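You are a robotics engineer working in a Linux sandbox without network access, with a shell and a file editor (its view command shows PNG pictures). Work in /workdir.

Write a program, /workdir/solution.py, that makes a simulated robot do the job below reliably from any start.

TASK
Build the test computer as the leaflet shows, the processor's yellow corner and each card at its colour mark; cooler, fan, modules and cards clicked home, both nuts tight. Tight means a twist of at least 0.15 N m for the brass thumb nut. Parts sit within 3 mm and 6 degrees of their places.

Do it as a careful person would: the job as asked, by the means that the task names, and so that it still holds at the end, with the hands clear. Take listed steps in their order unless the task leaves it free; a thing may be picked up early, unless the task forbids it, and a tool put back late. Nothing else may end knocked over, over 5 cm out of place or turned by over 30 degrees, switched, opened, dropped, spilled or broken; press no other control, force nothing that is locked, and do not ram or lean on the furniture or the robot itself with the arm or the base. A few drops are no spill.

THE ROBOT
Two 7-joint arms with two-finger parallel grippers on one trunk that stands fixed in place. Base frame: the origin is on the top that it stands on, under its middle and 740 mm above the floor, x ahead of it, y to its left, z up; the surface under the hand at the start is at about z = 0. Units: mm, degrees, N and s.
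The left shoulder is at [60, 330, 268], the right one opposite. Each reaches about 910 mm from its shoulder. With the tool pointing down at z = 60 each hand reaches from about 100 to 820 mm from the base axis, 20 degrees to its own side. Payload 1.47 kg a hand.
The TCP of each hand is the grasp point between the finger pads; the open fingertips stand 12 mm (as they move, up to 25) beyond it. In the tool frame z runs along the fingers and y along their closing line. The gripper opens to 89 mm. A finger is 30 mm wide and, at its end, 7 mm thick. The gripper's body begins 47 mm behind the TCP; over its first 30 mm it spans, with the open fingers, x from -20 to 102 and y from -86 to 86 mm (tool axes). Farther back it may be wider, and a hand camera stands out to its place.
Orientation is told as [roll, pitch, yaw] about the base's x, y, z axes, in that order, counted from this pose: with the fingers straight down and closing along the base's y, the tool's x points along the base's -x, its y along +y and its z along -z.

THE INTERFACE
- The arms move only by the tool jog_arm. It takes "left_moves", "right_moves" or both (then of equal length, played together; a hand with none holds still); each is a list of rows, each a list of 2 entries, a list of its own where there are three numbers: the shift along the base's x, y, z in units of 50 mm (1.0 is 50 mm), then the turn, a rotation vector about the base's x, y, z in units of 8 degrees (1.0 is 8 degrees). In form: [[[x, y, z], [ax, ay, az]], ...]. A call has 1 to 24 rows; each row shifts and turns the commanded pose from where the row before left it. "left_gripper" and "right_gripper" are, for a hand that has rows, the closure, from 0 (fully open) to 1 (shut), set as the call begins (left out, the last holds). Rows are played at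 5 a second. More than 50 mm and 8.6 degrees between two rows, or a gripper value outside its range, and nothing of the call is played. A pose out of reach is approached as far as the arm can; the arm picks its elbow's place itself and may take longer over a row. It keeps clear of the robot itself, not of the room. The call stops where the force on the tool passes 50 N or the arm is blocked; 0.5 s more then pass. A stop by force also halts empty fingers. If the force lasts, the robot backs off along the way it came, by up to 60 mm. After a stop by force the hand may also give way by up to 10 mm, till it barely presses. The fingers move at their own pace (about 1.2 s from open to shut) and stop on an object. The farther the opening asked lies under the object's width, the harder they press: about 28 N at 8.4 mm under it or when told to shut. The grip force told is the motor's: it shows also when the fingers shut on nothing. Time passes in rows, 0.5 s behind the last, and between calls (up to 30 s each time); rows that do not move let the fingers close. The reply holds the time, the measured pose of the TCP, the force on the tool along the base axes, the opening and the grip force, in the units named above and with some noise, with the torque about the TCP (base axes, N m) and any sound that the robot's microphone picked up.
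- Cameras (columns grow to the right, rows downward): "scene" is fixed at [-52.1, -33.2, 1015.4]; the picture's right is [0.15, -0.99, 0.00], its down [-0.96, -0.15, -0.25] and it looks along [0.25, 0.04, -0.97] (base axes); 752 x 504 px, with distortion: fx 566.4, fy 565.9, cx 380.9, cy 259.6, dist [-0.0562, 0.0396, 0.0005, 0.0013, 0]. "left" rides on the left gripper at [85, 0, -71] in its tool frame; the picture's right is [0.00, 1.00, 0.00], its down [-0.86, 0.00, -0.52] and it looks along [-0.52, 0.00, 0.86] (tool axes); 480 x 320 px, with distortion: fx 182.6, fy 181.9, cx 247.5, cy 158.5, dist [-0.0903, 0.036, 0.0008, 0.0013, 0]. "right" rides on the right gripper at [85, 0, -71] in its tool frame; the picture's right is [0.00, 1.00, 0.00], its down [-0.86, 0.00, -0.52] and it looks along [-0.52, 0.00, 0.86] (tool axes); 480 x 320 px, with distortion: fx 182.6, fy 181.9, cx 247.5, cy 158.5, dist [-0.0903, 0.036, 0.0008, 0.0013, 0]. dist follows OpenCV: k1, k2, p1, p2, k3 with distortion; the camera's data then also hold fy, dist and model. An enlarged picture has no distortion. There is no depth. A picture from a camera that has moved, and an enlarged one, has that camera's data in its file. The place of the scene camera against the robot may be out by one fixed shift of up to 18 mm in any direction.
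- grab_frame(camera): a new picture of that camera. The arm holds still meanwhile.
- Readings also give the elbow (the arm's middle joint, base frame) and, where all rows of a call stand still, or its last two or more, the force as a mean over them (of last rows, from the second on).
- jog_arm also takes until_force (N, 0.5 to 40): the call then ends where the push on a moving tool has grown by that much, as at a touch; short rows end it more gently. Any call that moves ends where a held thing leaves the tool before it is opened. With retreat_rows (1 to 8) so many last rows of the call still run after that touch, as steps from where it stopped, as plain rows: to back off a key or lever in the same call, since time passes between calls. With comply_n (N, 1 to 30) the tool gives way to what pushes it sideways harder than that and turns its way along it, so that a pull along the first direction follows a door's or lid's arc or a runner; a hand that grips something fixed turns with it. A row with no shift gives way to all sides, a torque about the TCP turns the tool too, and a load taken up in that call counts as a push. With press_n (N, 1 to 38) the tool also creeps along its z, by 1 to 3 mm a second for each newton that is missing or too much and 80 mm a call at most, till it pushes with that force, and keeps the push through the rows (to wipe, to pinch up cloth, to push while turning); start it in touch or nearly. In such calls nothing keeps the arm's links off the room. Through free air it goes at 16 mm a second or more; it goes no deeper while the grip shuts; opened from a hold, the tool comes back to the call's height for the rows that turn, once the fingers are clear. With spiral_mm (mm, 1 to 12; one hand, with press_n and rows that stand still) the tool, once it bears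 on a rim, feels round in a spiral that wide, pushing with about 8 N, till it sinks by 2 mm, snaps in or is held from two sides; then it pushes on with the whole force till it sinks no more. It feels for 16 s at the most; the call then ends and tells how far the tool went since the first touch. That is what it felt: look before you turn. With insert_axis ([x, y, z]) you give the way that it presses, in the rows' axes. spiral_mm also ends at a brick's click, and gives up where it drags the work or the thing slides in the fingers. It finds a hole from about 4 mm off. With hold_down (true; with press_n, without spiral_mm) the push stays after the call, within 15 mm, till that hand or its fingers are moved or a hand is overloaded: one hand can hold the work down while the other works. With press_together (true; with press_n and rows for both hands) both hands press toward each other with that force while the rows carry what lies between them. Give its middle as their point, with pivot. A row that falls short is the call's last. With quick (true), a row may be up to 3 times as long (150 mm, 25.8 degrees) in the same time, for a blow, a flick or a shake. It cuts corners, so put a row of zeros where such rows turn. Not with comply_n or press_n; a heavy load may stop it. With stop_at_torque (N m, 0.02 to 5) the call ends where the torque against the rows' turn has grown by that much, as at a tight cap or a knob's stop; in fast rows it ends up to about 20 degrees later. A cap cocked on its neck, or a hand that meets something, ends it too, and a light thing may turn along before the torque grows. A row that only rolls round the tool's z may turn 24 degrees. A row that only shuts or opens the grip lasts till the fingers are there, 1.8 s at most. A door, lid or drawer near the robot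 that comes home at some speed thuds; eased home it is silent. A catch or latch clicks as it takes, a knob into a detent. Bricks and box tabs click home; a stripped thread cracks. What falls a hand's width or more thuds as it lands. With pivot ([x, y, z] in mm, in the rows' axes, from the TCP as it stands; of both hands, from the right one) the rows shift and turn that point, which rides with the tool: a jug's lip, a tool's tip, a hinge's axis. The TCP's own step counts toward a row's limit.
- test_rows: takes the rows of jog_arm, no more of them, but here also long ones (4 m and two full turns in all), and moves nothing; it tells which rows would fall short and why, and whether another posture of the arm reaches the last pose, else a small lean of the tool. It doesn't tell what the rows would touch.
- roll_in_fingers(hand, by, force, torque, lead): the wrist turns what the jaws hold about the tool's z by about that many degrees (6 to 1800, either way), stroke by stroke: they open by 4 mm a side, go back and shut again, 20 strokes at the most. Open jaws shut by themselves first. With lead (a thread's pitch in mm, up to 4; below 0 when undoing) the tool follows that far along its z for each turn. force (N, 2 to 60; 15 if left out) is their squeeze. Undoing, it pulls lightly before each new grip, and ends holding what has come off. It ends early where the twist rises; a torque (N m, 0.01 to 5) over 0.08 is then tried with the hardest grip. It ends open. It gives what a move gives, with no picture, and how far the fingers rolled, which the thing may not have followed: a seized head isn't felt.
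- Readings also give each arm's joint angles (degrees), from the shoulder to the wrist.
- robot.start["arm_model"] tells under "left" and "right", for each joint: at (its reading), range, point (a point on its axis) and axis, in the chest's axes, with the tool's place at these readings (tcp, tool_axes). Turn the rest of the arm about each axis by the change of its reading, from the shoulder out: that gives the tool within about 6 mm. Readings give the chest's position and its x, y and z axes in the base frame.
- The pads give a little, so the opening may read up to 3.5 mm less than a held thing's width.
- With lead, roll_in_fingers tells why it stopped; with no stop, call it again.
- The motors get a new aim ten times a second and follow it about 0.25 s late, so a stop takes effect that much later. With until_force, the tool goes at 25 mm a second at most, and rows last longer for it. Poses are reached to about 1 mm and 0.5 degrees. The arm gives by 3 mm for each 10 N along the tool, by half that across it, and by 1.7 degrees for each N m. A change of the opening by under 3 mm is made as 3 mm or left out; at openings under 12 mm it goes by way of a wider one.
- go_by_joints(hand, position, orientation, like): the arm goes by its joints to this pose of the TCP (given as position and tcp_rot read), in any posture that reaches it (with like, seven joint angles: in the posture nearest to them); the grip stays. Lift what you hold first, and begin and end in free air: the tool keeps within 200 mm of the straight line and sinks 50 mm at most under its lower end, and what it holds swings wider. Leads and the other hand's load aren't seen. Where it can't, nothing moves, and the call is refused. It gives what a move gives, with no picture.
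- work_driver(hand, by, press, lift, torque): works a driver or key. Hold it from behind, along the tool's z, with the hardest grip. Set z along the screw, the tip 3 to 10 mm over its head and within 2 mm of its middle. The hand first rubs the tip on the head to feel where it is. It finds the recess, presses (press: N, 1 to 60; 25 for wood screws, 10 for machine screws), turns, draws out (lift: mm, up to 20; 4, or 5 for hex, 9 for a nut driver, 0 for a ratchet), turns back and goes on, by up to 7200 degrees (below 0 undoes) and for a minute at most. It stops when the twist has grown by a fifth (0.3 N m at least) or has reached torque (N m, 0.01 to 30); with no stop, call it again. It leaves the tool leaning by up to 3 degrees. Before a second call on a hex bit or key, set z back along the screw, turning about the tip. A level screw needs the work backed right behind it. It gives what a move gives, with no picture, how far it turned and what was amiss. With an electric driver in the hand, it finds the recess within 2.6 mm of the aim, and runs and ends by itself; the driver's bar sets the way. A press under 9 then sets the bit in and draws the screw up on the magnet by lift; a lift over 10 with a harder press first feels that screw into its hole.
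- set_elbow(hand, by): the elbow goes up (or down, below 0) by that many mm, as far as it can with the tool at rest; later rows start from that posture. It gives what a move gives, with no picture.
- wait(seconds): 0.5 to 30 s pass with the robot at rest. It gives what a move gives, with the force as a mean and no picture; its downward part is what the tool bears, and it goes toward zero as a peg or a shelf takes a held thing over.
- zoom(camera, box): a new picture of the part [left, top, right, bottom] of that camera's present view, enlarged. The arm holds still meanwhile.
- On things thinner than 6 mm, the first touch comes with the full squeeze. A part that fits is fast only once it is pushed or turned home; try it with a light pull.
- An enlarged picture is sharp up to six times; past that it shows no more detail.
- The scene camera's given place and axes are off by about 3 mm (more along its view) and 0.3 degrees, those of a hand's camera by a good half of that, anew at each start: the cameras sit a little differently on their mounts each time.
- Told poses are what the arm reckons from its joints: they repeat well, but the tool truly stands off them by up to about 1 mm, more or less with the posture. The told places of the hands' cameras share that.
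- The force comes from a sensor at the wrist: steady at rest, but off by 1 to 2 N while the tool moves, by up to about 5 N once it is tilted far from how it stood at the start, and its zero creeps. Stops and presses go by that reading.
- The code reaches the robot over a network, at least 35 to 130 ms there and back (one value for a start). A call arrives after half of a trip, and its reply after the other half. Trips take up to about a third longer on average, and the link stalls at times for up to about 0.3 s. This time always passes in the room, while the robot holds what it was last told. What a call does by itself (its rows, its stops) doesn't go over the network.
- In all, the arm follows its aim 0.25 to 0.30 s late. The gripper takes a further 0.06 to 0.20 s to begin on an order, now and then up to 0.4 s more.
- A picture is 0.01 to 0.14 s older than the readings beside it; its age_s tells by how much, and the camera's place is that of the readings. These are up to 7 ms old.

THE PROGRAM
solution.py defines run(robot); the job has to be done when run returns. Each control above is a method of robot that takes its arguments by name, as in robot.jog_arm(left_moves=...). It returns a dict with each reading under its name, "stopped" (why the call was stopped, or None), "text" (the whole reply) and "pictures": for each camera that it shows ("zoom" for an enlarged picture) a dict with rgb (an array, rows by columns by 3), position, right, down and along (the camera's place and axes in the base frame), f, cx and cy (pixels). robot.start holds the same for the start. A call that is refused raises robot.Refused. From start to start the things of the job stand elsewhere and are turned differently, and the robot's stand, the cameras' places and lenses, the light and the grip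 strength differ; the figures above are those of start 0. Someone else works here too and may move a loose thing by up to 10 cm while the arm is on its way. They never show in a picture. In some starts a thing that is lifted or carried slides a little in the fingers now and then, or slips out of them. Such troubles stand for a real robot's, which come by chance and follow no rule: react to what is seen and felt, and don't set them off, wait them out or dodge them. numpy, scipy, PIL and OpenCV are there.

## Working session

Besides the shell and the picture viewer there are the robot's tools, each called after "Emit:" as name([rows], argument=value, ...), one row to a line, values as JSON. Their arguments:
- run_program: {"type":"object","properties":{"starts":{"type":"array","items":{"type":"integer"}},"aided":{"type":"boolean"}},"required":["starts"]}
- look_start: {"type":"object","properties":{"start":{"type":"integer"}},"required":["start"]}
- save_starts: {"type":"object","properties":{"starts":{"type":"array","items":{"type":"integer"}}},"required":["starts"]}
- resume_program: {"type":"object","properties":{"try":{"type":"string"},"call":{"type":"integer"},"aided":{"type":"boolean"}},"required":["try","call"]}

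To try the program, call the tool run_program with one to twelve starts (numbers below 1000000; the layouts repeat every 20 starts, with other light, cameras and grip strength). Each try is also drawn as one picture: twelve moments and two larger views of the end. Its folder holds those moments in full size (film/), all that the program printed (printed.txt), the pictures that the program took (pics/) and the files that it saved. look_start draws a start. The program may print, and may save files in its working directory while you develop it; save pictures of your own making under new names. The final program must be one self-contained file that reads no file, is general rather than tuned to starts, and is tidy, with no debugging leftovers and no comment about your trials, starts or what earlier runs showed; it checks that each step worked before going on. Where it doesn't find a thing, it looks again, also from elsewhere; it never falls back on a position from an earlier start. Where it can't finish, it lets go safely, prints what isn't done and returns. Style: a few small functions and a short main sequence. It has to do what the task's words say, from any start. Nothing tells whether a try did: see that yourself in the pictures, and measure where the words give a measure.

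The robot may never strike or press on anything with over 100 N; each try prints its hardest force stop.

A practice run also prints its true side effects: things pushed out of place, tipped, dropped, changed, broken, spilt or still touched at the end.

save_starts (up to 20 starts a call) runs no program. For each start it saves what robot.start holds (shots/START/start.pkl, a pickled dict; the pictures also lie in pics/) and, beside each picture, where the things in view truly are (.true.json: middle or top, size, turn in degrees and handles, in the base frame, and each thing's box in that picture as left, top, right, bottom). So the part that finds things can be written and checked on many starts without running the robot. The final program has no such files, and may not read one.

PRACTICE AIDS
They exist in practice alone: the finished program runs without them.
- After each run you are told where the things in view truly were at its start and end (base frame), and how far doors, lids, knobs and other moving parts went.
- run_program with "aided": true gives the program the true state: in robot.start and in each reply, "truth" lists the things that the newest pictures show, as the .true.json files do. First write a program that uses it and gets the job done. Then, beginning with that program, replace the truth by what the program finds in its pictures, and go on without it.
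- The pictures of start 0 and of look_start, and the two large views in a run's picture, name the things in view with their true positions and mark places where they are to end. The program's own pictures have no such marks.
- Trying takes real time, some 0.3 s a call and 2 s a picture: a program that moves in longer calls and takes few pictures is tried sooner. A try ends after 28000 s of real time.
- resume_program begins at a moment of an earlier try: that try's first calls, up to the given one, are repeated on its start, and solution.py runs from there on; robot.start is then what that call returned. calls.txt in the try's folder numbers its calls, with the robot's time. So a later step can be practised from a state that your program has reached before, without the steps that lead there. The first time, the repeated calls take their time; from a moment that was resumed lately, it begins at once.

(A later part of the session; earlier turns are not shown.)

Emit:
run_program(starts=[260,263,265,266,273,268,267,271], aided=true)

```text
start 260: the program ran to its end; ended at 1254 s after 560 calls; force stops 0; side effects: none; picture: runs/062_start260/film.png
truly, at the start (base frame, mm): test computer chassis middle [233.0, 53.0, 59.0], turned 180.0 degrees; processor middle [225.0, -195.0, 22.0], turned -90.0 degrees; clamp bar middle [264.0, 233.0, 23.0], turned -8.0 degrees; processor cooler middle [152.0, -102.0, 23.0], turned 177.0 degrees; cooler fan middle [266.0, -109.0, 6.0], turned 81.0 degrees; regulator module middle [293.0, -320.0, 33.0], turned -90.0 degrees; memory module middle [170.0, -220.0, 28.0], turned -90.0 degrees; memory module middle [138.0, -220.0, 28.0], turned -90.0 degrees; video card middle [283.0, 368.0, 52.0],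 turned -98.0 degrees; sound card middle [277.0, 324.0, 52.0], turned -98.0 degrees; modem card middle [271.0, 279.0, 52.0], turned -98.0 degrees; brass thumb nut middle [262.0, -365.0, 10.0], turned 131.0 degrees; brass thumb nut middle [203.0, -327.0, 18.0], turned 90.0 degrees; computer leaflet middle [520.0, 29.0, 133.0], turned -90.0 degrees; card holder middle [276.0, 302.0, 14.0], turned -98.0 degrees; chip holder middle [235.0, -255.0, 14.0], turned -90.0 degrees
truly, at the end (base frame, mm): test computer chassis middle [233.0, 53.0, 59.0], turned 180.0 degrees; processor middle [177.0, 28.0, 26.0], turned -180.0 degrees; clamp bar middle [282.0, -38.0, 102.0], turned 0.0 degrees; processor cooler middle [152.0, -102.0, 23.0], turned 177.0 degrees; cooler fan middle [259.0, -108.0, 6.0], turned 83.0 degrees; regulator module middle [293.0, -319.0, 33.0], turned -90.0 degrees; memory module middle [170.0, -220.0, 28.0], turned -90.0 degrees; memory module middle [138.0, -220.0, 28.0], turned -90.0 degrees; video card middle [283.0, 368.0, 52.0], turned -98.0 degrees; sound card middle [277.0, 323.0, 52.0], turned -98.0 degrees; modem card middle [271.0, 279.0, 52.0], turned -98.0 degrees; brass thumb nut middle [209.0, -38.0, 113.0], turned -32.0 degrees; brass thumb nut middle [353.0, -38.0, 113.0], turned 3.0 degrees
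g88.7/0  
  #549 1245s jog r  p[217.9, -13.6, 167.9] r[0.2, -0.3, 162.7] F[-0.4, 0.9, -0.3] g88.7/0  
  #552 1247s jog r  p[204.0, -61.5, 168.1] r[0.2, -0.3, 162.7] F[-0.1, 1.2, -0.3] g88.7/0  
  fit#140 CHASSIS 0.79 [ 0.12  0.08  0.01 -0.   -0.    0.05]
  fit#141 NUT 0.73 [ 0.11 -0.17 -0.09 -0.16 -0.17  0.08]
  * check [ 0.24  0.34 -0.09] 0.24 150.08
  #557 1252s go_ r  p[320.7, -128.7, 352.3] r[-2.7, -0.2, 177.7] F[-0.1, 0.9, -0.4] g88.7/0 [22, -31, 11, 125, 8, 84, 32] 
  #558 1253s go_ r  p[344.8, -350.6, 500.2] r[-0.4, 0.1, -179.8] F[0.2, 1.1, -0.2] g88.7/0 [17, -28, -12, 96, -6, 111, 4] 
  #559 1254s go_ l  p[344.9, 350.0, 500.0] r[-0.2, 0.0, 179.9] F[-0.4, 0.5, -0.4] g88.4/0 [54, -35, -30, 95, -19, 115, 21] 
RESULT built real 1227 cpu 210 zoo 142/106 go_ 75/114 jog 335/589 wai 7/4                                                                                                                                                                                                                                                                                                                                                                                                                                                                                                                                                                                                                                                                                                                                                                                                                                                                                                                                                                                                                                                                                                                                                                                                                                                                                                                                                                                                                                                                                                                                                                                                                                                                   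                                                                                                  .

start 263: the program ran to its end; ended at 277 s after 169 calls; force stops 0; side effects: none; picture: runs/062_start263/film.png
truly, at the start (base frame, mm): test computer chassis middle [267.0, 17.0, 59.0], turned 156.0 degrees; processor middle [333.0, -198.0, 22.0], turned -87.0 degrees; clamp bar middle [325.0, 250.0, 23.0], turned -22.0 degrees; processor cooler middle [406.0, -210.0, 35.0], turned -87.0 degrees; cooler fan middle [336.0, -270.0, 20.0], turned -87.0 degrees; regulator module middle [407.0, -320.0, 33.0], turned -87.0 degrees; memory module middle [279.0, -226.0, 28.0], turned -87.0 degrees; memory module middle [247.0, -227.0, 28.0], turned -87.0 degrees; video card middle [375.0, 377.0, 52.0], turned -112.0 degrees; sound card middle [359.0, 335.0, 52.0], turned -112.0 degrees; modem card middle [342.0, 293.0, 52.0], turned -112.0 degrees; brass thumb nut middle [363.0, -362.0, 10.0], turned -175.0 degrees; brass thumb nut middle [296.0, -333.0, 18.0], turned -97.0 degrees; computer leaflet middle [610.0, 14.0, 133.0], turned -88.0 degrees; chip holder middle [346.0, -258.0, 14.0], turned -87.0 degrees; card holder middle [353.0, 314.0, 14.0], turned -112.0 degrees
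truly, at the end (base frame, mm): test computer chassis middle [267.0, 17.0, 59.0], turned 156.0 degrees; processor middle [205.0, 17.0, 26.0], turned 156.0 degrees; clamp bar middle [325.0, 250.0, 23.0], turned -22.0 degrees; processor cooler middle [406.0, -210.0, 35.0], turned -87.0 degrees; cooler fan middle [336.0, -270.0, 20.0], turned -87.0 degrees; regulator module middle [407.0, -319.0, 33.0], turned -87.0 degrees; memory module middle [277.0, -226.0, 27.0], turned -87.0 degrees; memory module middle [247.0, -227.0, 28.0], turned -87.0 degrees; video card middle [375.0, 377.0, 52.0], turned -112.0 degrees; sound card middle [359.0, 335.0, 52.0], turned -112.0 degrees; modem card middle [342.0, 293.0, 52.0], turned -112.0 degrees; brass thumb nut middle [363.0, -362.0, 10.0], turned -175.0 degrees; brass thumb nut middle [296.0, -333.0, 18.0], turned -97.0 degrees
0, -0.2, 1.1] g88.9/0  
  #159 267s jog r  p[200.1, -8.4, 170.5] r[0.3, 11.6, -23.7] F[0.2, -0.1, 0.9] g88.9/0  
  #162 269s jog r  p[220.2, 37.6, 170.9] r[0.3, 11.6, -23.7] F[0.0, -0.4, 0.8] g88.9/0  
  fit#92 CHASSIS 0.92 [-0.32 -0.03 -0.   -0.    0.   -0.01]
  fit#93 PROCESSOR 0.92 [ 0.    0.28  0.1  -0.39  0.25 -0.01]
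  * check [ 0.11 -0.24  0.1 ] 0.46 -0.01
  #167 274s go_ r  p[373.3, -107.5, 344.6] r[-4.4, 4.3, -97.6] F[-0.1, -0.2, 0.5] g88.9/0 [37, -18, -4, 116, 5, 82, -50] 
  #168 276s go_ r  p[344.9, -350.5, 500.4] r[0.1, 0.0, 180.0] F[-0.3, -0.1, -0.2] g88.9/0 [15, -27, -11, 96, -5, 111, 3] 
  #169 277s go_ l  p[345.3, 350.5, 499.6] r[0.2, -0.1, -179.9] F[0.4, 0.1, 0.3] g88.9/0 [55, -35, -30, 95, -19, 115, 21] 
RESULT built real 415 cpu 94 zoo 82/63 go_ 30/40 jog 50/57 wai 7/5                                                                                                                                                                                                                                                                                                                                                                                                                                                                                                                                                                                                                                                                                                                                                                                                                                                                                                                                                                                                                                                                                                                                                                                                                                                                                                                                                                                                                                                                                                                                                                                                                                                                                                                                                                     .

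start 265: the program ran to its end; ended at 274 s after 153 calls; force stops 0; side effects: none; picture: runs/062_start265/film.png
truly, at the start (base frame, mm): test computer chassis middle [292.0, 73.0, 59.0], turned -88.0 degrees; processor middle [275.0, -145.0, 22.0], turned -90.0 degrees; clamp bar middle [313.0, 280.0, 23.0], turned -1.0 degrees; processor cooler middle [347.0, -160.0, 35.0], turned -90.0 degrees; cooler fan middle [275.0, -217.0, 20.0], turned -90.0 degrees; regulator module middle [343.0, -270.0, 33.0], turned -90.0 degrees; memory module middle [220.0, -170.0, 28.0], turned -90.0 degrees; memory module middle [188.0, -170.0, 28.0], turned -90.0 degrees; video card middle [315.0, 416.0, 52.0], turned -91.0 degrees; sound card middle [314.0, 371.0, 52.0], turned -91.0 degrees; modem card middle [314.0, 326.0, 52.0], turned -91.0 degrees; brass thumb nut middle [253.0, -277.0, 18.0], turned 90.0 degrees; computer leaflet middle [572.0, 146.0, 133.0], turned -90.0 degrees; chip holder middle [285.0, -205.0, 14.0], turned -90.0 degrees; card holder middle [317.0, 350.0, 14.0], turned -91.0 degrees
truly, at the end (base frame, mm): test computer chassis middle [292.0, 73.0, 59.0], turned -88.0 degrees; processor middle [318.0, 18.0, 26.0], turned -88.0 degrees; clamp bar middle [313.0, 280.0, 23.0], turned -1.0 degrees; processor cooler middle [347.0, -160.0, 35.0], turned -90.0 degrees; cooler fan middle [275.0, -217.0, 20.0], turned -90.0 degrees; regulator module middle [343.0, -270.0, 33.0], turned -90.0 degrees; memory module middle [220.0, -170.0, 28.0], turned -90.0 degrees; memory module middle [188.0, -170.0, 28.0], turned -90.0 degrees; video card middle [315.0, 416.0, 52.0], turned -91.0 degrees; sound card middle [314.0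, 371.0, 52.0], turned -91.0 degrees; modem card middle [314.0, 326.0, 52.0], turned -91.0 degrees; brass thumb nut middle [166.0, -312.0, 11.0], turned 140.0 degrees; brass thumb nut middle [253.0, -277.0, 18.0], turned 90.0 degrees
9] F[0.0, 0.2, -0.1] g88.4/0  
  #143 264s jog r  p[325.6, -6.8, 171.3] r[0.3, 13.0, 1.9] F[0.1, 0.1, 0.0] g88.4/0  
  #146 266s jog r  p[323.8, 42.9, 171.2] r[0.3, 13.0, 1.9] F[0.1, 0.3, -0.1] g88.4/0  
  fit#78 CHASSIS 0.96 [-0.24 -0.36  0.02 -0.   -0.    0.01]
  fit#79 PROCESSOR 0.95 [ 0.04  0.33 -0.64 -0.1  -0.36  0.04]
  * check [-0.32  0.07 -0.64] 0.38 0.04
  #151 271s go_ r  p[419.0, -135.6, 353.0] r[-4.0, -0.9, -86.8] F[-0.1, 0.3, -0.2] g88.4/0 [21, -10, 6, 106, 2, 88, -66] 
  #152 273s go_ r  p[344.7, -350.3, 500.0] r[0.1, 0.0, -179.9] F[-0.1, 0.3, 0.1] g88.4/0 [15, -27, -11, 96, -6, 111, 3] 
  #153 274s go_ l  p[345.2, 350.0, 499.9] r[0.0, 0.2, -179.9] F[-0.1, 0.1, 0.2] g88.8/0 [55, -35, -30, 95, -19, 115, 21] 
RESULT built real 401 cpu 99 zoo 66/46 go_ 27/37 jog 55/62 wai 5/2                                                                                                                                                                                                                                                                                                                                                                                                                                                                                                                                                                                                                                                                                                                                                                                                                                                                                                                                                                                                                                                                                                                                                                                                                                                                                                                                                                                                                         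                                                                                                                                                                                                                                                                                                                                            .

start 266: the program ran to its end; ended at 1164 s after 549 calls; force stops 0; side effects: none; picture: runs/062_start266/film.png
truly, at the start (base frame, mm): test computer chassis middle [206.0, 74.0, 59.0], turned -89.0 degrees; processor middle [279.0, -158.0, 22.0], turned -92.0 degrees; clamp bar middle [313.0, 276.0, 23.0], turned -3.0 degrees; processor cooler middle [350.0, -176.0, 35.0], turned -92.0 degrees; cooler fan middle [276.0, -230.0, 20.0], turned -92.0 degrees; regulator module middle [342.0, -286.0, 33.0], turned -92.0 degrees; memory module middle [222.0, -181.0, 28.0], turned -92.0 degrees; memory module middle [190.0, -180.0, 28.0], turned -92.0 degrees; video card middle [322.0, 413.0, 52.0], turned -93.0 degrees; sound card middle [319.0, 368.0, 52.0], turned -93.0 degrees; modem card middle [317.0, 323.0, 52.0], turned -93.0 degrees; brass thumb nut middle [196.0, -287.0, 18.0], turned 88.0 degrees; brass thumb nut middle [252.0, -289.0, 18.0], turned 88.0 degrees; chip holder middle [286.0, -218.0, 14.0], turned -92.0 degrees; computer leaflet middle [572.0, 55.0, 133.0], turned -93.0 degrees; card holder middle [321.0, 346.0, 14.0], turned -93.0 degrees
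truly, at the end (base frame, mm): test computer chassis middle [206.0, 75.0, 59.0], turned -88.0 degrees; processor middle [232.0, 19.0, 26.0], turned -88.0 degrees; clamp bar middle [295.0, 126.0, 102.0], turned -88.0 degrees; processor cooler middle [353.0, -175.0, 35.0], turned -94.0 degrees; cooler fan middle [276.0, -230.0, 20.0], turned -93.0 degrees; regulator module middle [342.0, -285.0, 33.0], turned -92.0 degrees; memory module middle [221.0, -181.0, 28.0], turned -92.0 degrees; memory module middle [189.0, -180.0, 28.0], turned -92.0 degrees; video card middle [322.0, 413.0, 52.0], turned -93.0 degrees; sound card middle [319.0, 368.0, 52.0], turned -93.0 degrees; modem card middle [317.0, 323.0, 52.0], turned -93.0 degrees; brass thumb nut middle [297.0, 53.0, 113.0], turned 44.0 degrees; brass thumb nut middle [293.0, 197.0, 113.0], turned -152.0 degrees
2, 0.5] g88.3/0  
  #539 1155s jog l  p[317.2, 203.4, 168.1] r[0.0, 0.0, 102.7] F[-1.0, 0.2, 0.7] g88.3/0  
  #542 1157s jog l  p[267.7, 192.4, 168.2] r[0.0, 0.0, 102.7] F[-0.5, 0.2, 0.5] g88.3/0  
  fit#130 CHASSIS 0.98 [-0.09 -0.14 -0.01  0.   -0.    0.04]
  fit#131 NUT 0.79 [-0.12 -0.11 -0.69 -0.3   0.12  0.06]
  * check [ 0.54 -0.47 -0.69] 0.32 0.06
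  #547 1161s go_ r  p[345.2, -350.1, 500.1] r[0.0, -0.1, -179.8] F[-0.3, 0.6, -0.5] g88.8/0 [14, -27, -11, 96, -5, 111, 3] 
  #548 1162s go_ l  p[325.5, 218.7, 360.0] r[-0.3, 2.0, 135.3] F[-0.7, 0.3, 0.7] g88.3/0 [43, -40, -14, 129, -8, 88, -12] 
  #549 1164s go_ l  p[344.5, 349.9, 500.1] r[0.4, 0.1, 179.8] F[-0.6, 0.3, 0.6] g88.3/0 [55, -36, -30, 95, -19, 115, 21] 
RESULT built real 1090 cpu 177 zoo 134/75 go_ 70/106 jog 337/552 wai 8/4                                                                                                                                                                                                                                                                                                                                                                                                                                                                                                                                                                                                                                                                                                                                                                                                                                                                                                                                                                                                                                                                                                                                                                                                                                                                                                                                                                                                                                                                                                                                                                                                                                                                                                                                                                     .

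start 273: the program ran to its end; ended at 1171 s after 535 calls; force stops 0; side effects: none; picture: runs/062_start273/film.png
truly, at the start (base frame, mm): test computer chassis middle [245.0, 77.0, 59.0], turned -26.0 degrees; processor middle [268.0, -151.0, 22.0], turned -100.0 degrees; clamp bar middle [303.0, 290.0, 23.0], turned -9.0 degrees; processor cooler middle [336.0, -178.0, 35.0], turned -100.0 degrees; cooler fan middle [256.0, -222.0, 20.0], turned -100.0 degrees; regulator module middle [314.0, -286.0, 33.0], turned -100.0 degrees; memory module middle [209.0, -166.0, 28.0], turned -100.0 degrees; memory module middle [178.0, -161.0, 28.0], turned -100.0 degrees; video card middle [324.0, 426.0, 52.0], turned -99.0 degrees; sound card middle [317.0, 381.0, 52.0], turned -99.0 degrees; modem card middle [310.0, 337.0, 52.0], turned -99.0 degrees; brass thumb nut middle [169.0, -268.0, 18.0], turned 80.0 degrees; brass thumb nut middle [224.0, -277.0, 18.0], turned 80.0 degrees; computer leaflet middle [564.0, 64.0, 133.0], turned -93.0 degrees; chip holder middle [268.0, -212.0, 14.0], turned -100.0 degrees; card holder middle [316.0, 359.0, 14.0], turned -99.0 degrees
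truly, at the end (base frame, mm): test computer chassis middle [244.0, 77.0, 59.0], turned -25.0 degrees; processor middle [306.0, 75.0, 26.0], turned -25.0 degrees; clamp bar middle [240.0, 180.0, 102.0], turned -25.0 degrees; processor cooler middle [336.0, -178.0, 35.0], turned -100.0 degrees; cooler fan middle [256.0, -222.0, 20.0], turned -100.0 degrees; regulator module middle [314.0, -285.0, 33.0], turned -100.0 degrees; memory module middle [209.0, -166.0, 28.0], turned -100.0 degrees; memory module middle [178.0, -161.0, 28.0], turned -100.0 degrees; video card middle [324.0, 425.0, 52.0], turned -99.0 degrees; sound card middle [317.0, 381.0, 52.0], turned -99.0 degrees; modem card middle [310.0, 336.0, 52.0], turned -99.0 degrees; brass thumb nut middle [305.0, 148.0, 113.0], turned 32.0 degrees; brass thumb nut middle [175.0, 210.0, 113.0], turned -85.0 degrees
 0.5, -1.3] g88.8/0  
  #525 1163s jog l  p[322.6, 166.3, 168.3] r[0.2, 0.0, 136.3] F[0.0, -0.2, -1.2] g88.8/0  
  #528 1164s jog l  p[287.7, 130.7, 167.8] r[0.2, 0.0, 136.3] F[0.6, 0.1, -1.4] g88.8/0  
  fit#135 CHASSIS 0.88 [ 0.04 -0.18 -0.    0.    0.    0.08]
  fit#136 NUT 0.76 [ 0.22  0.06  0.09 -0.34 -0.29  0.06]
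  * check [ 0.63 -0.45  0.09] 0.45 0.06
  #533 1168s go_ r  p[345.0, -349.9, 500.2] r[-0.1, 0.2, 179.9] F[-0.5, 0.1, 0.1] g88.8/0 [14, -27, -11, 96, -5, 111, 3] 
  #534 1170s go_ l  p[337.2, 173.2, 367.8] r[-0.6, 3.1, 151.2] F[0.2, 0.3, -1.3] g88.8/0 [41, -33, -8, 124, -5, 86, 6] 
  #535 1171s go_ l  p[344.9, 349.9, 499.7] r[0.4, 0.0, 179.7] F[0.1, 0.7, -1.3] g88.8/0 [55, -36, -30, 95, -19, 115, 21] 
RESULT built real 1150 cpu 214 zoo 135/81 go_ 72/116 jog 320/552 wai 8/5                                                                                                                                                                                                                                                                                                                                                                                                                                                                                                                                                                                                                                                                                                                                                                                                                                                                                                                                                                                                                                                                                                                                                                                                                                                                                                                                                                                                                                                                                                                                                                                                                                                                                                                                                                     .

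start 268: the program ran to its end; ended at 184 s after 123 calls; force stops 0; side effects: none; picture: runs/062_start268/film.png
truly, at the start (base frame, mm): test computer chassis middle [194.0, 29.0, 59.0], turned -87.0 degrees; processor middle [232.0, -196.0, 22.0], turned -90.0 degrees; clamp bar middle [222.0, 221.0, 23.0], turned -2.0 degrees; processor cooler middle [304.0, -211.0, 35.0], turned -90.0 degrees; cooler fan middle [233.0, -268.0, 20.0], turned -90.0 degrees; regulator module middle [301.0, -321.0, 33.0], turned -90.0 degrees; memory module middle [177.0, -221.0, 28.0], turned -90.0 degrees; memory module middle [145.0, -222.0, 28.0], turned -90.0 degrees; video card middle [228.0, 358.0, 52.0], turned -92.0 degrees; sound card middle [226.0, 313.0, 52.0], turned -92.0 degrees; modem card middle [224.0, 268.0, 52.0], turned -92.0 degrees; brass thumb nut middle [320.0, -359.0, 11.0], turned 11.0 degrees; brass thumb nut middle [233.0, -336.0, 18.0], turned 127.0 degrees; computer leaflet middle [518.0, 34.0, 133.0], turned -89.0 degrees; chip holder middle [243.0, -256.0, 14.0], turned -90.0 degrees; card holder middle [228.0, 291.0, 14.0], turned -92.0 degrees
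truly, at the end (base frame, mm): test computer chassis middle [194.0, 29.0, 59.0], turned -87.0 degrees; processor middle [220.0, -26.0, 28.0], turned -86.0 degrees; clamp bar middle [222.0, 221.0, 23.0], turned -2.0 degrees; processor cooler middle [304.0, -211.0, 35.0], turned -90.0 degrees; cooler fan middle [233.0, -268.0, 20.0], turned -90.0 degrees; regulator module middle [301.0, -321.0, 33.0], turned -90.0 degrees; memory module middle [177.0, -221.0, 28.0], turned -90.0 degrees; memory module middle [145.0, -222.0, 28.0], turned -90.0 degrees; video card middle [228.0, 358.0, 52.0], turned -92.0 degrees; sound card middle [226.0, 313.0, 52.0], turned -92.0 degrees; modem card middle [224.0, 268.0, 52.0], turned -92.0 degrees; brass thumb nut middle [320.0, -359.0, 11.0], turned 11.0 degrees; brass thumb nut middle [233.0, -336.0, 18.0], turned 127.0 degrees
F[-0.2, 0.2, -0.3] g88.8/0  
  #113 174s jog r  p[226.8, -49.7, 171.0] r[0.1, 12.4, 2.6] F[-0.5, 0.3, -0.2] g88.8/0  
  #116 176s jog r  p[224.4, 0.2, 171.0] r[0.1, 12.4, 2.6] F[-0.6, -0.1, -0.5] g88.8/0  
  fit#73 CHASSIS 0.96 [ 0.05 -0.28 -0.02 -0.   -0.   -0.  ]
  fit#74 PROCESSOR 0.91 [-0.93 -0.13  0.95  0.19  0.73  0.8 ]
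  * check [ 0.08 -0.97  0.95] 0.75 0.8
  #121 181s go_ r  p[366.6, -129.5, 344.2] r[-5.4, 2.6, -85.3] F[-0.1, 0.2, -0.4] g88.8/0 [32, -19, -2, 116, 4, 86, -65] 
  #122 183s go_ r  p[344.6, -350.7, 499.9] r[0.0, 0.2, 179.9] F[0.1, 0.3, -0.2] g88.8/0 [15, -28, -11, 96, -5, 111, 3] 
  #123 184s go_ l  p[344.6, 350.1, 499.5] r[0.0, -0.1, 180.0] F[-0.2, 0.1, 0.0] g88.8/0 [55, -35, -30, 95, -19, 116, 21] 
RESULT built real 293 cpu 64 zoo 58/38 go_ 20/23 jog 40/45 wai 5/2                                                                                                                                                                                                                                                                                                                                                                                                                                                                                                                                                                                                                                                                                                                                                                                                                                                                                                                                                                                                                                                                                                                                                                                                                                                                                                                                                                                                                                                                                                                                                                                                                                                                                                                                                                     .

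start 267: the program ran to its end; ended at 1189 s after 476 calls; force stops 0; side effects: none; picture: runs/062_start267/film.png
truly, at the start (base frame, mm): test computer chassis middle [199.0, 128.0, 59.0], turned -179.0 degrees; processor middle [281.0, -102.0, 22.0], turned -87.0 degrees; clamp bar middle [244.0, 320.0, 23.0], turned -4.0 degrees; processor cooler middle [354.0, -113.0, 35.0], turned -87.0 degrees; cooler fan middle [285.0, -174.0, 20.0], turned -87.0 degrees; regulator module middle [356.0, -223.0, 33.0], turned -87.0 degrees; memory module middle [227.0, -129.0, 28.0], turned -87.0 degrees; memory module middle [195.0, -131.0, 28.0], turned -87.0 degrees; video card middle [255.0, 457.0, 52.0], turned -94.0 degrees; sound card middle [251.0, 412.0, 52.0], turned -94.0 degrees; modem card middle [248.0, 367.0, 52.0], turned -94.0 degrees; brass thumb nut middle [210.0, -237.0, 18.0], turned 93.0 degrees; brass thumb nut middle [274.0, -247.0, 18.0], turned 36.0 degrees; computer leaflet middle [566.0, 136.0, 133.0], turned -87.0 degrees; chip holder middle [294.0, -161.0, 14.0], turned -87.0 degrees; card holder middle [252.0, 390.0, 14.0], turned -94.0 degrees
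truly, at the end (base frame, mm): test computer chassis middle [199.0, 128.0, 59.0], turned -179.0 degrees; processor middle [143.0, 102.0, 26.0], turned -179.0 degrees; clamp bar middle [244.0, 320.0, 23.0], turned -4.0 degrees; processor cooler middle [143.0, 102.0, 42.0], turned -179.0 degrees; cooler fan middle [381.0, -359.0, 6.0], turned 120.0 degrees; regulator module middle [356.0, -223.0, 33.0], turned -87.0 degrees; memory module middle [227.0, -129.0, 28.0], turned -87.0 degrees; memory module middle [195.0, -131.0, 28.0], turned -87.0 degrees; video card middle [255.0, 457.0, 52.0], turned -94.0 degrees; sound card middle [251.0, 412.0, 52.0], turned -94.0 degrees; modem card middle [248.0, 367.0, 52.0], turned -94.0 degrees; brass thumb nut middle [210.0, -237.0, 18.0], turned 93.0 degrees; brass thumb nut middle [274.0, -247.0, 18.0], turned 36.0 degrees
 
  #469 1180s go_ r  p[404.3, -342.1, 339.5] r[-0.3, 0.2, 106.5] F[-0.9, 0.4, 0.1] g72.0/0 [4, -26, -4, 124, -2, 82, 74] 
  #470 1182s go_ r  p[344.9, -350.7, 499.7] r[-0.1, 0.3, 179.8] F[-0.9, 0.6, 0.2] g72.0/0 [16, -28, -12, 96, -6, 111, 4] 
  #471 1183s go_ l  p[345.0, 349.9, 499.6] r[0.1, 0.0, -179.7] F[-0.1, -0.1, 0.3] g88.8/0 [55, -35, -30, 95, -19, 115, 21] 
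  #473 1186s jog r {'gripper': 0.08} p[345.1, -350.6, 499.5] r[0.0, 0.2, -179.8] F[-1.1, 0.3, 0.1] g82.0/0  
  #475 1188s go_ r  p[345.1, -350.6, 499.5] r[0.0, 0.2, -179.8] F[-1.1, 0.6, 0.1] g82.0/0 [16, -28, -12, 96, -6, 111, 3] 
  #476 1189s go_ l  p[345.0, 349.9, 499.6] r[0.1, 0.0, -179.7] F[-0.1, -0.3, 0.1] g88.8/0 [55, -35, -30, 95, -19, 115, 21] 
RESULT [2] real 1358 cpu 613 zoo 174/177 go_ 76/119 jog 213/251 wai 13/15                                                                                                                                                                                                                                                                                                                                                                                                                                                                                                                                                                                                                                                                                                                                                                                                                                                                                                                                                                                                                                                                                                                                                                                                                                                                                                                                                                                                                                                                                                                                                                                                                                                                                                                                                                     .

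start 271: the program ran to its end; ended at 357 s after 203 calls; force stops 0; side effects: none; picture: runs/062_start271/film.png
truly, at the start (base frame, mm): test computer chassis middle [343.0, 6.0, 59.0], turned -95.0 degrees; processor middle [325.0, -195.0, 22.0], turned -90.0 degrees; clamp bar middle [330.0, 242.0, 23.0], turned 13.0 degrees; processor cooler middle [397.0, -210.0, 35.0], turned -90.0 degrees; cooler fan middle [325.0, -267.0, 20.0], turned -90.0 degrees; regulator module middle [393.0, -320.0, 33.0], turned -90.0 degrees; memory module middle [270.0, -220.0, 28.0], turned -90.0 degrees; memory module middle [238.0, -220.0, 28.0], turned -90.0 degrees; video card middle [300.0, 376.0, 52.0], turned -77.0 degrees; sound card middle [310.0, 332.0, 52.0], turned -77.0 degrees; modem card middle [320.0, 288.0, 52.0], turned -77.0 degrees; brass thumb nut middle [254.0, -364.0, 11.0], turned 179.0 degrees; brass thumb nut middle [303.0, -327.0, 18.0], turned 90.0 degrees; computer leaflet middle [618.0, 2.0, 133.0], turned -85.0 degrees; chip holder middle [335.0, -255.0, 14.0], turned -90.0 degrees; card holder middle [317.0, 311.0, 14.0], turned -77.0 degrees
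truly, at the end (base frame, mm): test computer chassis middle [343.0, 6.0, 59.0], turned -95.0 degrees; processor middle [363.0, -52.0, 26.0], turned -95.0 degrees; clamp bar middle [330.0, 242.0, 23.0], turned 13.0 degrees; processor cooler middle [363.0, -52.0, 42.0], turned -95.0 degrees; cooler fan middle [363.0, -52.0, 65.0], turned 175.0 degrees; regulator module middle [393.0, -319.0, 33.0], turned -90.0 degrees; memory module middle [270.0, -220.0, 28.0], turned -90.0 degrees; memory module middle [238.0, -220.0, 28.0], turned -90.0 degrees; video card middle [300.0, 376.0, 52.0], turned -77.0 degrees; sound card middle [310.0, 332.0, 52.0], turned -77.0 degrees; modem card middle [320.0, 288.0, 52.0], turned -77.0 degrees; brass thumb nut middle [254.0, -364.0, 11.0], turned 179.0 degrees; brass thumb nut middle [303.0, -327.0, 18.0], turned 90.0 degrees
0.35} p[362.1, -51.7, 82.0] r[0.2, -0.5, -5.1] F[0.1, -0.1, -0.5] g58.0/0  
  #196 346s jog r  p[362.2, -52.1, 101.7] r[0.2, -0.5, -5.1] F[0.1, -0.2, -0.5] g58.0/0  
  #197 348s jog r  p[361.9, -51.7, 167.5] r[0.4, -0.7, -5.1] F[-0.1, -0.3, -0.7] g58.0/0  
  #199 350s jog r {'gripper': 0.24} p[361.9, -51.7, 167.3] r[0.4, -0.7, -5.1] F[0.0, -0.3, -0.7] g68.0/0  
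  #201 354s go_ r  p[424.2, -185.3, 344.0] r[1.2, -0.8, -91.7] F[-0.2, -0.6, -0.5] g68.0/0 [29, -17, -5, 116, -3, 81, -64] 
  #202 356s go_ r  p[345.2, -350.2, 500.7] r[0.0, 0.1, 179.8] F[-0.3, -0.2, -0.7] g68.0/0 [14, -27, -11, 96, -5, 111, 3] 
  #203 357s go_ l  p[345.3, 350.0, 499.5] r[0.0, 0.0, 179.8] F[0.9, 0.2, 0.2] g88.7/0 [55, -35, -30, 95, -19, 115, 21] 
RESULT built real 455 cpu 94 zoo 74/54 go_ 32/41 jog 92/112 wai 5/2                                                                                                                                                                                                                                                                                                                                                                                                                                                                                                                                                                                                                                                                                                                                                                                                                                                                                                                                                                                                                                                                                                                                                                                                                                                                                                                                                                                                                                                                                                                                                                                                                                                                                                                                                                     .
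```

```bash
cd /workdir && ls runs | tail -12 && wc -l src/* && grep -v "^  #\|^  fit#" runs/062_start268/printed.txt | cut -c1-170 | head -80
```

```text
059_start251
059_start253
060_start240
061_start240
062_start260
062_start263
062_start265
062_start266
062_start267
062_start268
062_start271
062_start273
   114 src/a_geometry.py
   179 src/b_shapes.py
   140 src/c_arm.py
   221 src/d_vision.py
   264 src/e_motion.py
   185 src/f_room.py
   327 src/g_finding.py
   309 src/h_taking.py
   202 src/i_fitting.py
    75 src/j_main.py
  2016 total
== - start call 0
  rec#43 NUT 0.81 x1 [ 324. -357.   17.] tilt 54
  rec#44 NUT 0.49 x1 [ 234. -333.   14.] tilt 3
  * surveyed s27 []
== 0 processor call 27
  * pick right tilt 0.0 tool tilt 10.0 mid [-0.44  0.   21.01]
  * seat 15.0 0.0
  * DROP t0.97
processor: dropped on purpose
  rec#61 PROCESSOR 0.57 x1 [215. -27.  30.] tilt 5
  * surveyed s68 []
  rec#62 PROCESSOR 0.62 x2 [213. -29.  29.] tilt 4
  * pick right tilt 3.66 tool tilt 15.57 mid [-0.75  0.   28.49]
  * edge [-0.66  0.59  1.59] [-0.5 -0.8  2.7]
  * seat 1.0 0.0
  * touch -2.14
  * check [ 0.08 -0.97  0.95] 0.75 0.8
RESULT built real 293 cpu 64 zoo 58/38 go_ 20/23 jog 40/45 wai 5/2                                                                                                        
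```

```bash
cd /workdir && cat src/i_fitting.py src/j_main.py
```

```text
# ---------------------------------------------------------------- fitting the parts

SLIDES = (1.5, 0.3, 1.5, 0.3, 2, 0.3), (4, 0.3, 7, 0.3, 4, 0.3), (5, 0.3, 7, 0.3, 14, 0.3)    # in the fingers
TWIST = 0.22    # N m, for the nuts


def measure_held(part, views, fingers):
    """Corrects the part's place in the fingers, where it may have slid."""
    best, weights = Match(None, SURE - 0.05, 0), (1, 0.03, 1, 8, 1, 0.03) if part.kind.is_board else 1
    for doubt in SLIDES:
        match = fit(part.shape, views, Guess(fingers @ part.place, fingers @ PAD, np.array(doubt) * weights), [])
        best = match if match.share > best.share + 0.05 else best
        if best.share > 0.85:
            break
    if best.pose is None:
        raise Trouble('it is not seen in the fingers')
    part.place = inv(fingers) @ best.pose
    if part.kind.is_board:
        tilt = np.degrees(np.arcsin(part.place[1, 2]))
        note('tilt', tilt) #DEV
        part.place = PAD @ frame(turn=(-tilt, 0, 0)) @ inv(PAD) @ part.place


def show(room, arm, part):
    """Shows a board to the other hand's camera, since its own sees it edge on; a card's colour tells its seat."""
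    mirror = arm.chain.mirror
    arm.go(upright(330, 30 * mirror, 290, 180 - 17.4 * mirror) @ DOWN)
    view = room.other(arm).look(apply(arm.pose, (0, 0, 28)), part.shape.radius + 15)
    fingers, share, _ = fit(FINGER_BACKS, [view], Guess(arm.pose, arm.pose, (1.5, 0.01, 1.5, 0.01, 0.01, 0.01)), [])
    if share < SURE:
        raise Trouble('the fingers are not to be seen')
    view.hand = [(fingers, hand_boxes(arm.gap))]
    measure_held(part, [view], fingers)
    if part.shape is CARD:
        pose, faces = fingers @ part.place, np.mgrid[-1:2:2, -50:51:10, -54:0:6].reshape(3, -1).T
        part.seat = room.marks[main_colour([view], apply(pose, faces), [(pose, CARD.boxes)])]


def stud_offset(room, arm, part):
    """By how much the part's stud, or the one nearer to the camera, stands off its place on the chassis."""
    tips = [room.chassis.pose @ upright(*stud, 118) for stud in STUDS if abs(stud[0] - part.seat[0]) < 100]
    tip = min(tips, key=lambda tip: np.linalg.norm((tip - arm.pose @ arm.mount)[:3, 3]))
    pose, share, _ = fit(STUD, [arm.look(tip[:3, 3], 25)], Guess(tip, tip, (1.5, 1.5, 0.2, 0.01, 0.01, 0.01)), [])
    return frame((inv(tip) @ pose)[:3, 3] * (share > 0.6))


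def line_up(room, arm, part, aside):
    """Brings the part to just over its seat, measuring both on the way; gives the seat, and the tool's pose for it."""
    def seated():
        return room.chassis.pose @ seat @ inv(part.place) @ frame((0, aside, 0))

    if part.kind.is_board:
        show(room, arm, part)
    margin, posture, seat = best_seat(room, arm, part, inv(part.place))
    note('seat', margin, yaw_of(seat)) #DEV
    if margin < 2 * TOO_TIGHT:
        if not part.kind.is_board:
            lay_down(room, arm, part)
        raise Trouble('its seat cannot be reached in this grip')
    arm.travel(posture, above(backed(seated(), 50), part, part.place))
    if not measure(room, room.chassis, *arm.look_twice(apply(room.chassis.pose, part.seat), 110), (2.5, 2.5, 1.5, 0.1, 0.1, 1)):
        raise Trouble('the chassis is not where it was')
    if not part.kind.is_board:
        measure_held(part, [arm.look(part.middle, part.shape.span + 10)], arm.pose)
    if part.shape in (BAR, NUT):
        seat = stud_offset(room, arm, part) @ seat
    arm.glide(above(seated(), part, part.place), within=2)
    arm.glide(raised(seated(), part.kind.entry + 10), until_force=8)
    view = arm.look(apply(room.chassis.pose, part.seat), 75)
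    if len(view.edges(CHASSIS, room.chassis.pose, room.solids(room.chassis))[0]) > 40:
        measure(room, room.chassis, [view], (0.3, 0.3, 0.2, 0.05, 0.05, 0.1))
    if not part.kind.is_board:
        measure_held(part, [view], arm.pose)
    arm.glide(raised(seated(), part.kind.entry + 2), within=0.5, until_force=6)
    return seat, seated()


def touches(arm, part, seated):
    """Lowers the part over its seat, then over places round it; gives each time how high it came to rest."""
    for x, y in (0, 0), *circle(0, 0, 1.2, 4), *circle(0, 0, 2.2, 8):
        arm.glide(frame((x, y, part.kind.entry + 2)) @ seated, 4, within=0.5)
        arm.touch(frame((x, y, -4)) @ seated)
        note('touch', arm.pose[2, 3] - seated[2, 3]) #DEV
        yield arm.pose[2, 3] - seated[2, 3]


def click_in(arm, part, seated):
    """Presses the part home, and with it what has come loose under it. Pins must first slip in under a light push."""
    entered = seated[2, 3] + (20 if part.kind.is_board else 3.5)
    for _ in touches(arm, part, seated):
        if arm.pose[2, 3] > entered:
            arm.bear_down(12, entered)
            note('pressed', (inv(seated) @ arm.pose)[:3, 3], arm.force) #DEV
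            arm.ease()
        if arm.pose[2, 3] < entered + 0.5:
            arm.bear_down(part.kind.force, seated[2, 3] - 4, 6 * part.kind.is_board)
            arm.ease()
            break
    note('press', arm.room.clicks, (inv(seated) @ arm.pose)[:3, 3]) #DEV
    return arm.room.clicks > 0


def feel_in(arm, part, seated):
    """Lowers the part till it, or the fingers, come to rest on more than a rim."""
    sunk = any(height < 7.5 for height in touches(arm, part, seated))
    arm.ease()
    return sunk


def start_thread(arm, part, seated):
    """Feels the nut onto its stud and turns it under a light push; a light pull shows whether the thread took it."""
    unloaded = arm.force
    height = arm.touch(raised(seated, 0))
    arm.feel_round()
    note('touch', height, 'sank to', (inv(seated) @ arm.pose)[:3, 3]) #DEV
    start = arm.aim
    arm.twist(STROKE, press_n=6)
    arm.relax()
    for _ in range(5):
        arm.jog(raised(arm.aim, 2), 1)
        note('pull', arm.force - unloaded) #DEV
        if unloaded[2] - arm.force[2] > 3.5:
            arm.ease()
            arm.grip(part.kind.width + 10)
            arm.jog(start)
            return True
    return False


def put(room, part):
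    """Puts the held part in its place and lets go of it."""
    arm, insert = part.base, click_in if part.kind.force else start_thread if part.shape is NUT else feel_in
    for aside in (0, 1.3, -1.3) if part.kind.is_board else (0, 0):    # a board may stand on the lip of its slot
        seat, seated = line_up(room, arm, part, aside)
        if insert(arm, part, seated):
            part.base, part.place = room.chassis, seat
            arm.grip(part.kind.width + 8)
            return arm
        arm.rise()
    if not part.kind.is_board:
        lay_down(room, arm, part)
    raise Trouble('it did not go in')


def return_to(room, part):
    """Brings a hand back over a part that is on its seat; its fingers go round a nut."""
    _, grip = next(part.kind.grips())
    _, posture, seat, arm = max(((*best_seat(room, arm, part, grip), arm) for arm in room.arms), key=by_worth)
    arm.travel(posture, above(backed(room.chassis.pose @ seat @ grip, 50), part, inv(grip)))
    if part.shape is NUT:
        part.place = seat
        if not measure(room, part, *arm.look_twice(part.middle, 45), (2, 2, 5, 0.3, 0.3, 0.1)):
            part.lose()
            raise Trouble('it is not on its stud')
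        reach_for(room, part, arm, raised(grip, 3), posture)
        part.place = seat
    return arm


def tighten(part, arm):
    """Runs the nut down its stud, stroke by stroke, till it bears the twist without turning."""
    start = upright(*arm.pose[:2, 3], part.pose[2, 3] + 6.5 + fingertip(part.kind.width), yaw_of(arm.pose @ DOWN)) @ DOWN
    for _ in range(30):
        arm.glide(start, within=2)
        arm.yield_through([STILL] * 4, gap=0, comply_n=2)
        tight = holds(arm, part.kind.width) and arm.twist(STROKE, stop_at_torque=TWIST)
        note('T', arm.reply[arm.side + '_wrist_torque']) #DEV
        arm.play([STILL], part.kind.width + 8)
        if tight:
            return
    raise Trouble('it does not get tight')


def nudges(room, part):
    """Pushes on the lid of a processor that lies on the rim of its socket, from the side on which it rides up."""
    wanted = part.seat - part.place[:3, 3] + 30 * part.place[:3, 2]
    for heading, turn in itertools.product(range(0, 360, 90), (0, 180)):
        way = upright(0, 0, 0, heading)[:3, 0]
        tips = frame(apply(part.place, -23.5 * way + 3 * UP)) @ leaning(heading + turn, 0, 0)
        shift = way * (5 + max((part.seat - part.place[:3, 3]) @ way, 0))
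        yield wanted @ way, room.chassis.pose @ raised(tips, fingertip(0)), room.chassis.pose[:3, :3] @ shift


def check_seat(room, part, arm):
    """Measures a part that has been let go against the chassis, from the same two places."""
    for nudged in range(4):
        arm.grip(OPEN)
        wide, close = arm.look_twice(part.middle, 110, part.shape.span + 15)
        seen = measure(room, room.chassis, wide, (1, 1, 0.3, 0.05, 0.05, 0.5))
        seen = seen and measure(room, part, close, (2.5, 2.5, 1.5, 2, 2, 2))
        off, most_off, most_tilt = part.place[:3, 3] - part.seat, *((2, 1.6) if part.shape is PROCESSOR else (3, 3))
        note('check', off, tilt_of(part.place), yaw_of(part.place)) #DEV
        if seen and np.abs(off[:2]).max() < most_off and -3.5 < off[2] < 2 and tilt_of(part.place) < most_tilt:
            return
        if not seen or part.shape is not PROCESSOR or nudged == 3:
            break
        push(room, part, nudges(room, part))
    if part.shape is not NUT:
        part.set(part.pose, None)
    raise Trouble('it does not sit right')


# ---------------------------------------------------------------- the job

PATIENCE = 20    # troubles with one kind of part


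def draw_back(room):
    """Sees what the hands still hold, and lifts them clear of the work."""
    for arm in room.arms:
        arm.call('wait', seconds=0.5)
        arm.aim, load = arm.pose, arm.load()
        if load and not holds(arm, load.kind.width_in(inv(load.place))):
            seat = room.chassis.pose @ upright(*load.seat)
            if load.shape is NUT and np.linalg.norm((load.pose - seat)[:2, 3]) < 12:    # it may be on its stud
                load.set(seat, room.chassis)
            else:
                load.lose()
        if not arm.load() and arm.gap < OPEN - 10:
            arm.grip(arm.gap + 10)
        arm.rise()


def install(room, part):
    if part.base is room.chassis:
        arm = return_to(room, part)
    else:
        take(room, part)
        arm = put(room, part)
    if part.shape is NUT:
        tighten(part, arm)
    arm.rise()
    if not part.kind.force:
        check_seat(room, part, arm)


def persist(room, parts):
    """Installs parts of one kind, in any order. After any trouble it looks at everything afresh and tries again."""
    troubles, troubled = 0, False
    while parts and troubles < PATIENCE:
        try:
            if troubled:
                draw_back(room)
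                if parts[0].base is None:
                    parts[0].lose()
            if troubled or not room.marks:
                survey(room)
            if troubled and parts[0].base in (None, *room.holders):
                parts.append(parts.pop(0))    # another one may be in its way
            troubled = False
            install(room, parts[0])
            parts.pop(0).done, room.clicks, room.before = True, 0, {}
        except (Trouble, room.robot.Refused) as trouble:
            print(f'{parts[0].name}: {trouble}')
            troubles, troubled = troubles + 1, True
    return not parts


def finish(room):
    """Sets down what a hand still holds and takes both hands away from the work."""
    try:
        draw_back(room)
        for arm in room.arms:
            if arm.load():
                lay_down(room, arm, arm.load())
            arm.park()
    except (Trouble, room.robot.Refused) as trouble:
        print(f'While drawing back: {trouble}')


def run(robot):
    room = Room(robot)
    built = all(persist(room, [part for part in room.parts if part.name == name]) for name in KINDS)
    finish(room)
    print('The computer is built.' if built else 'Not done: ' + ', '.join(p.name for p in room.parts if not p.done))
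```

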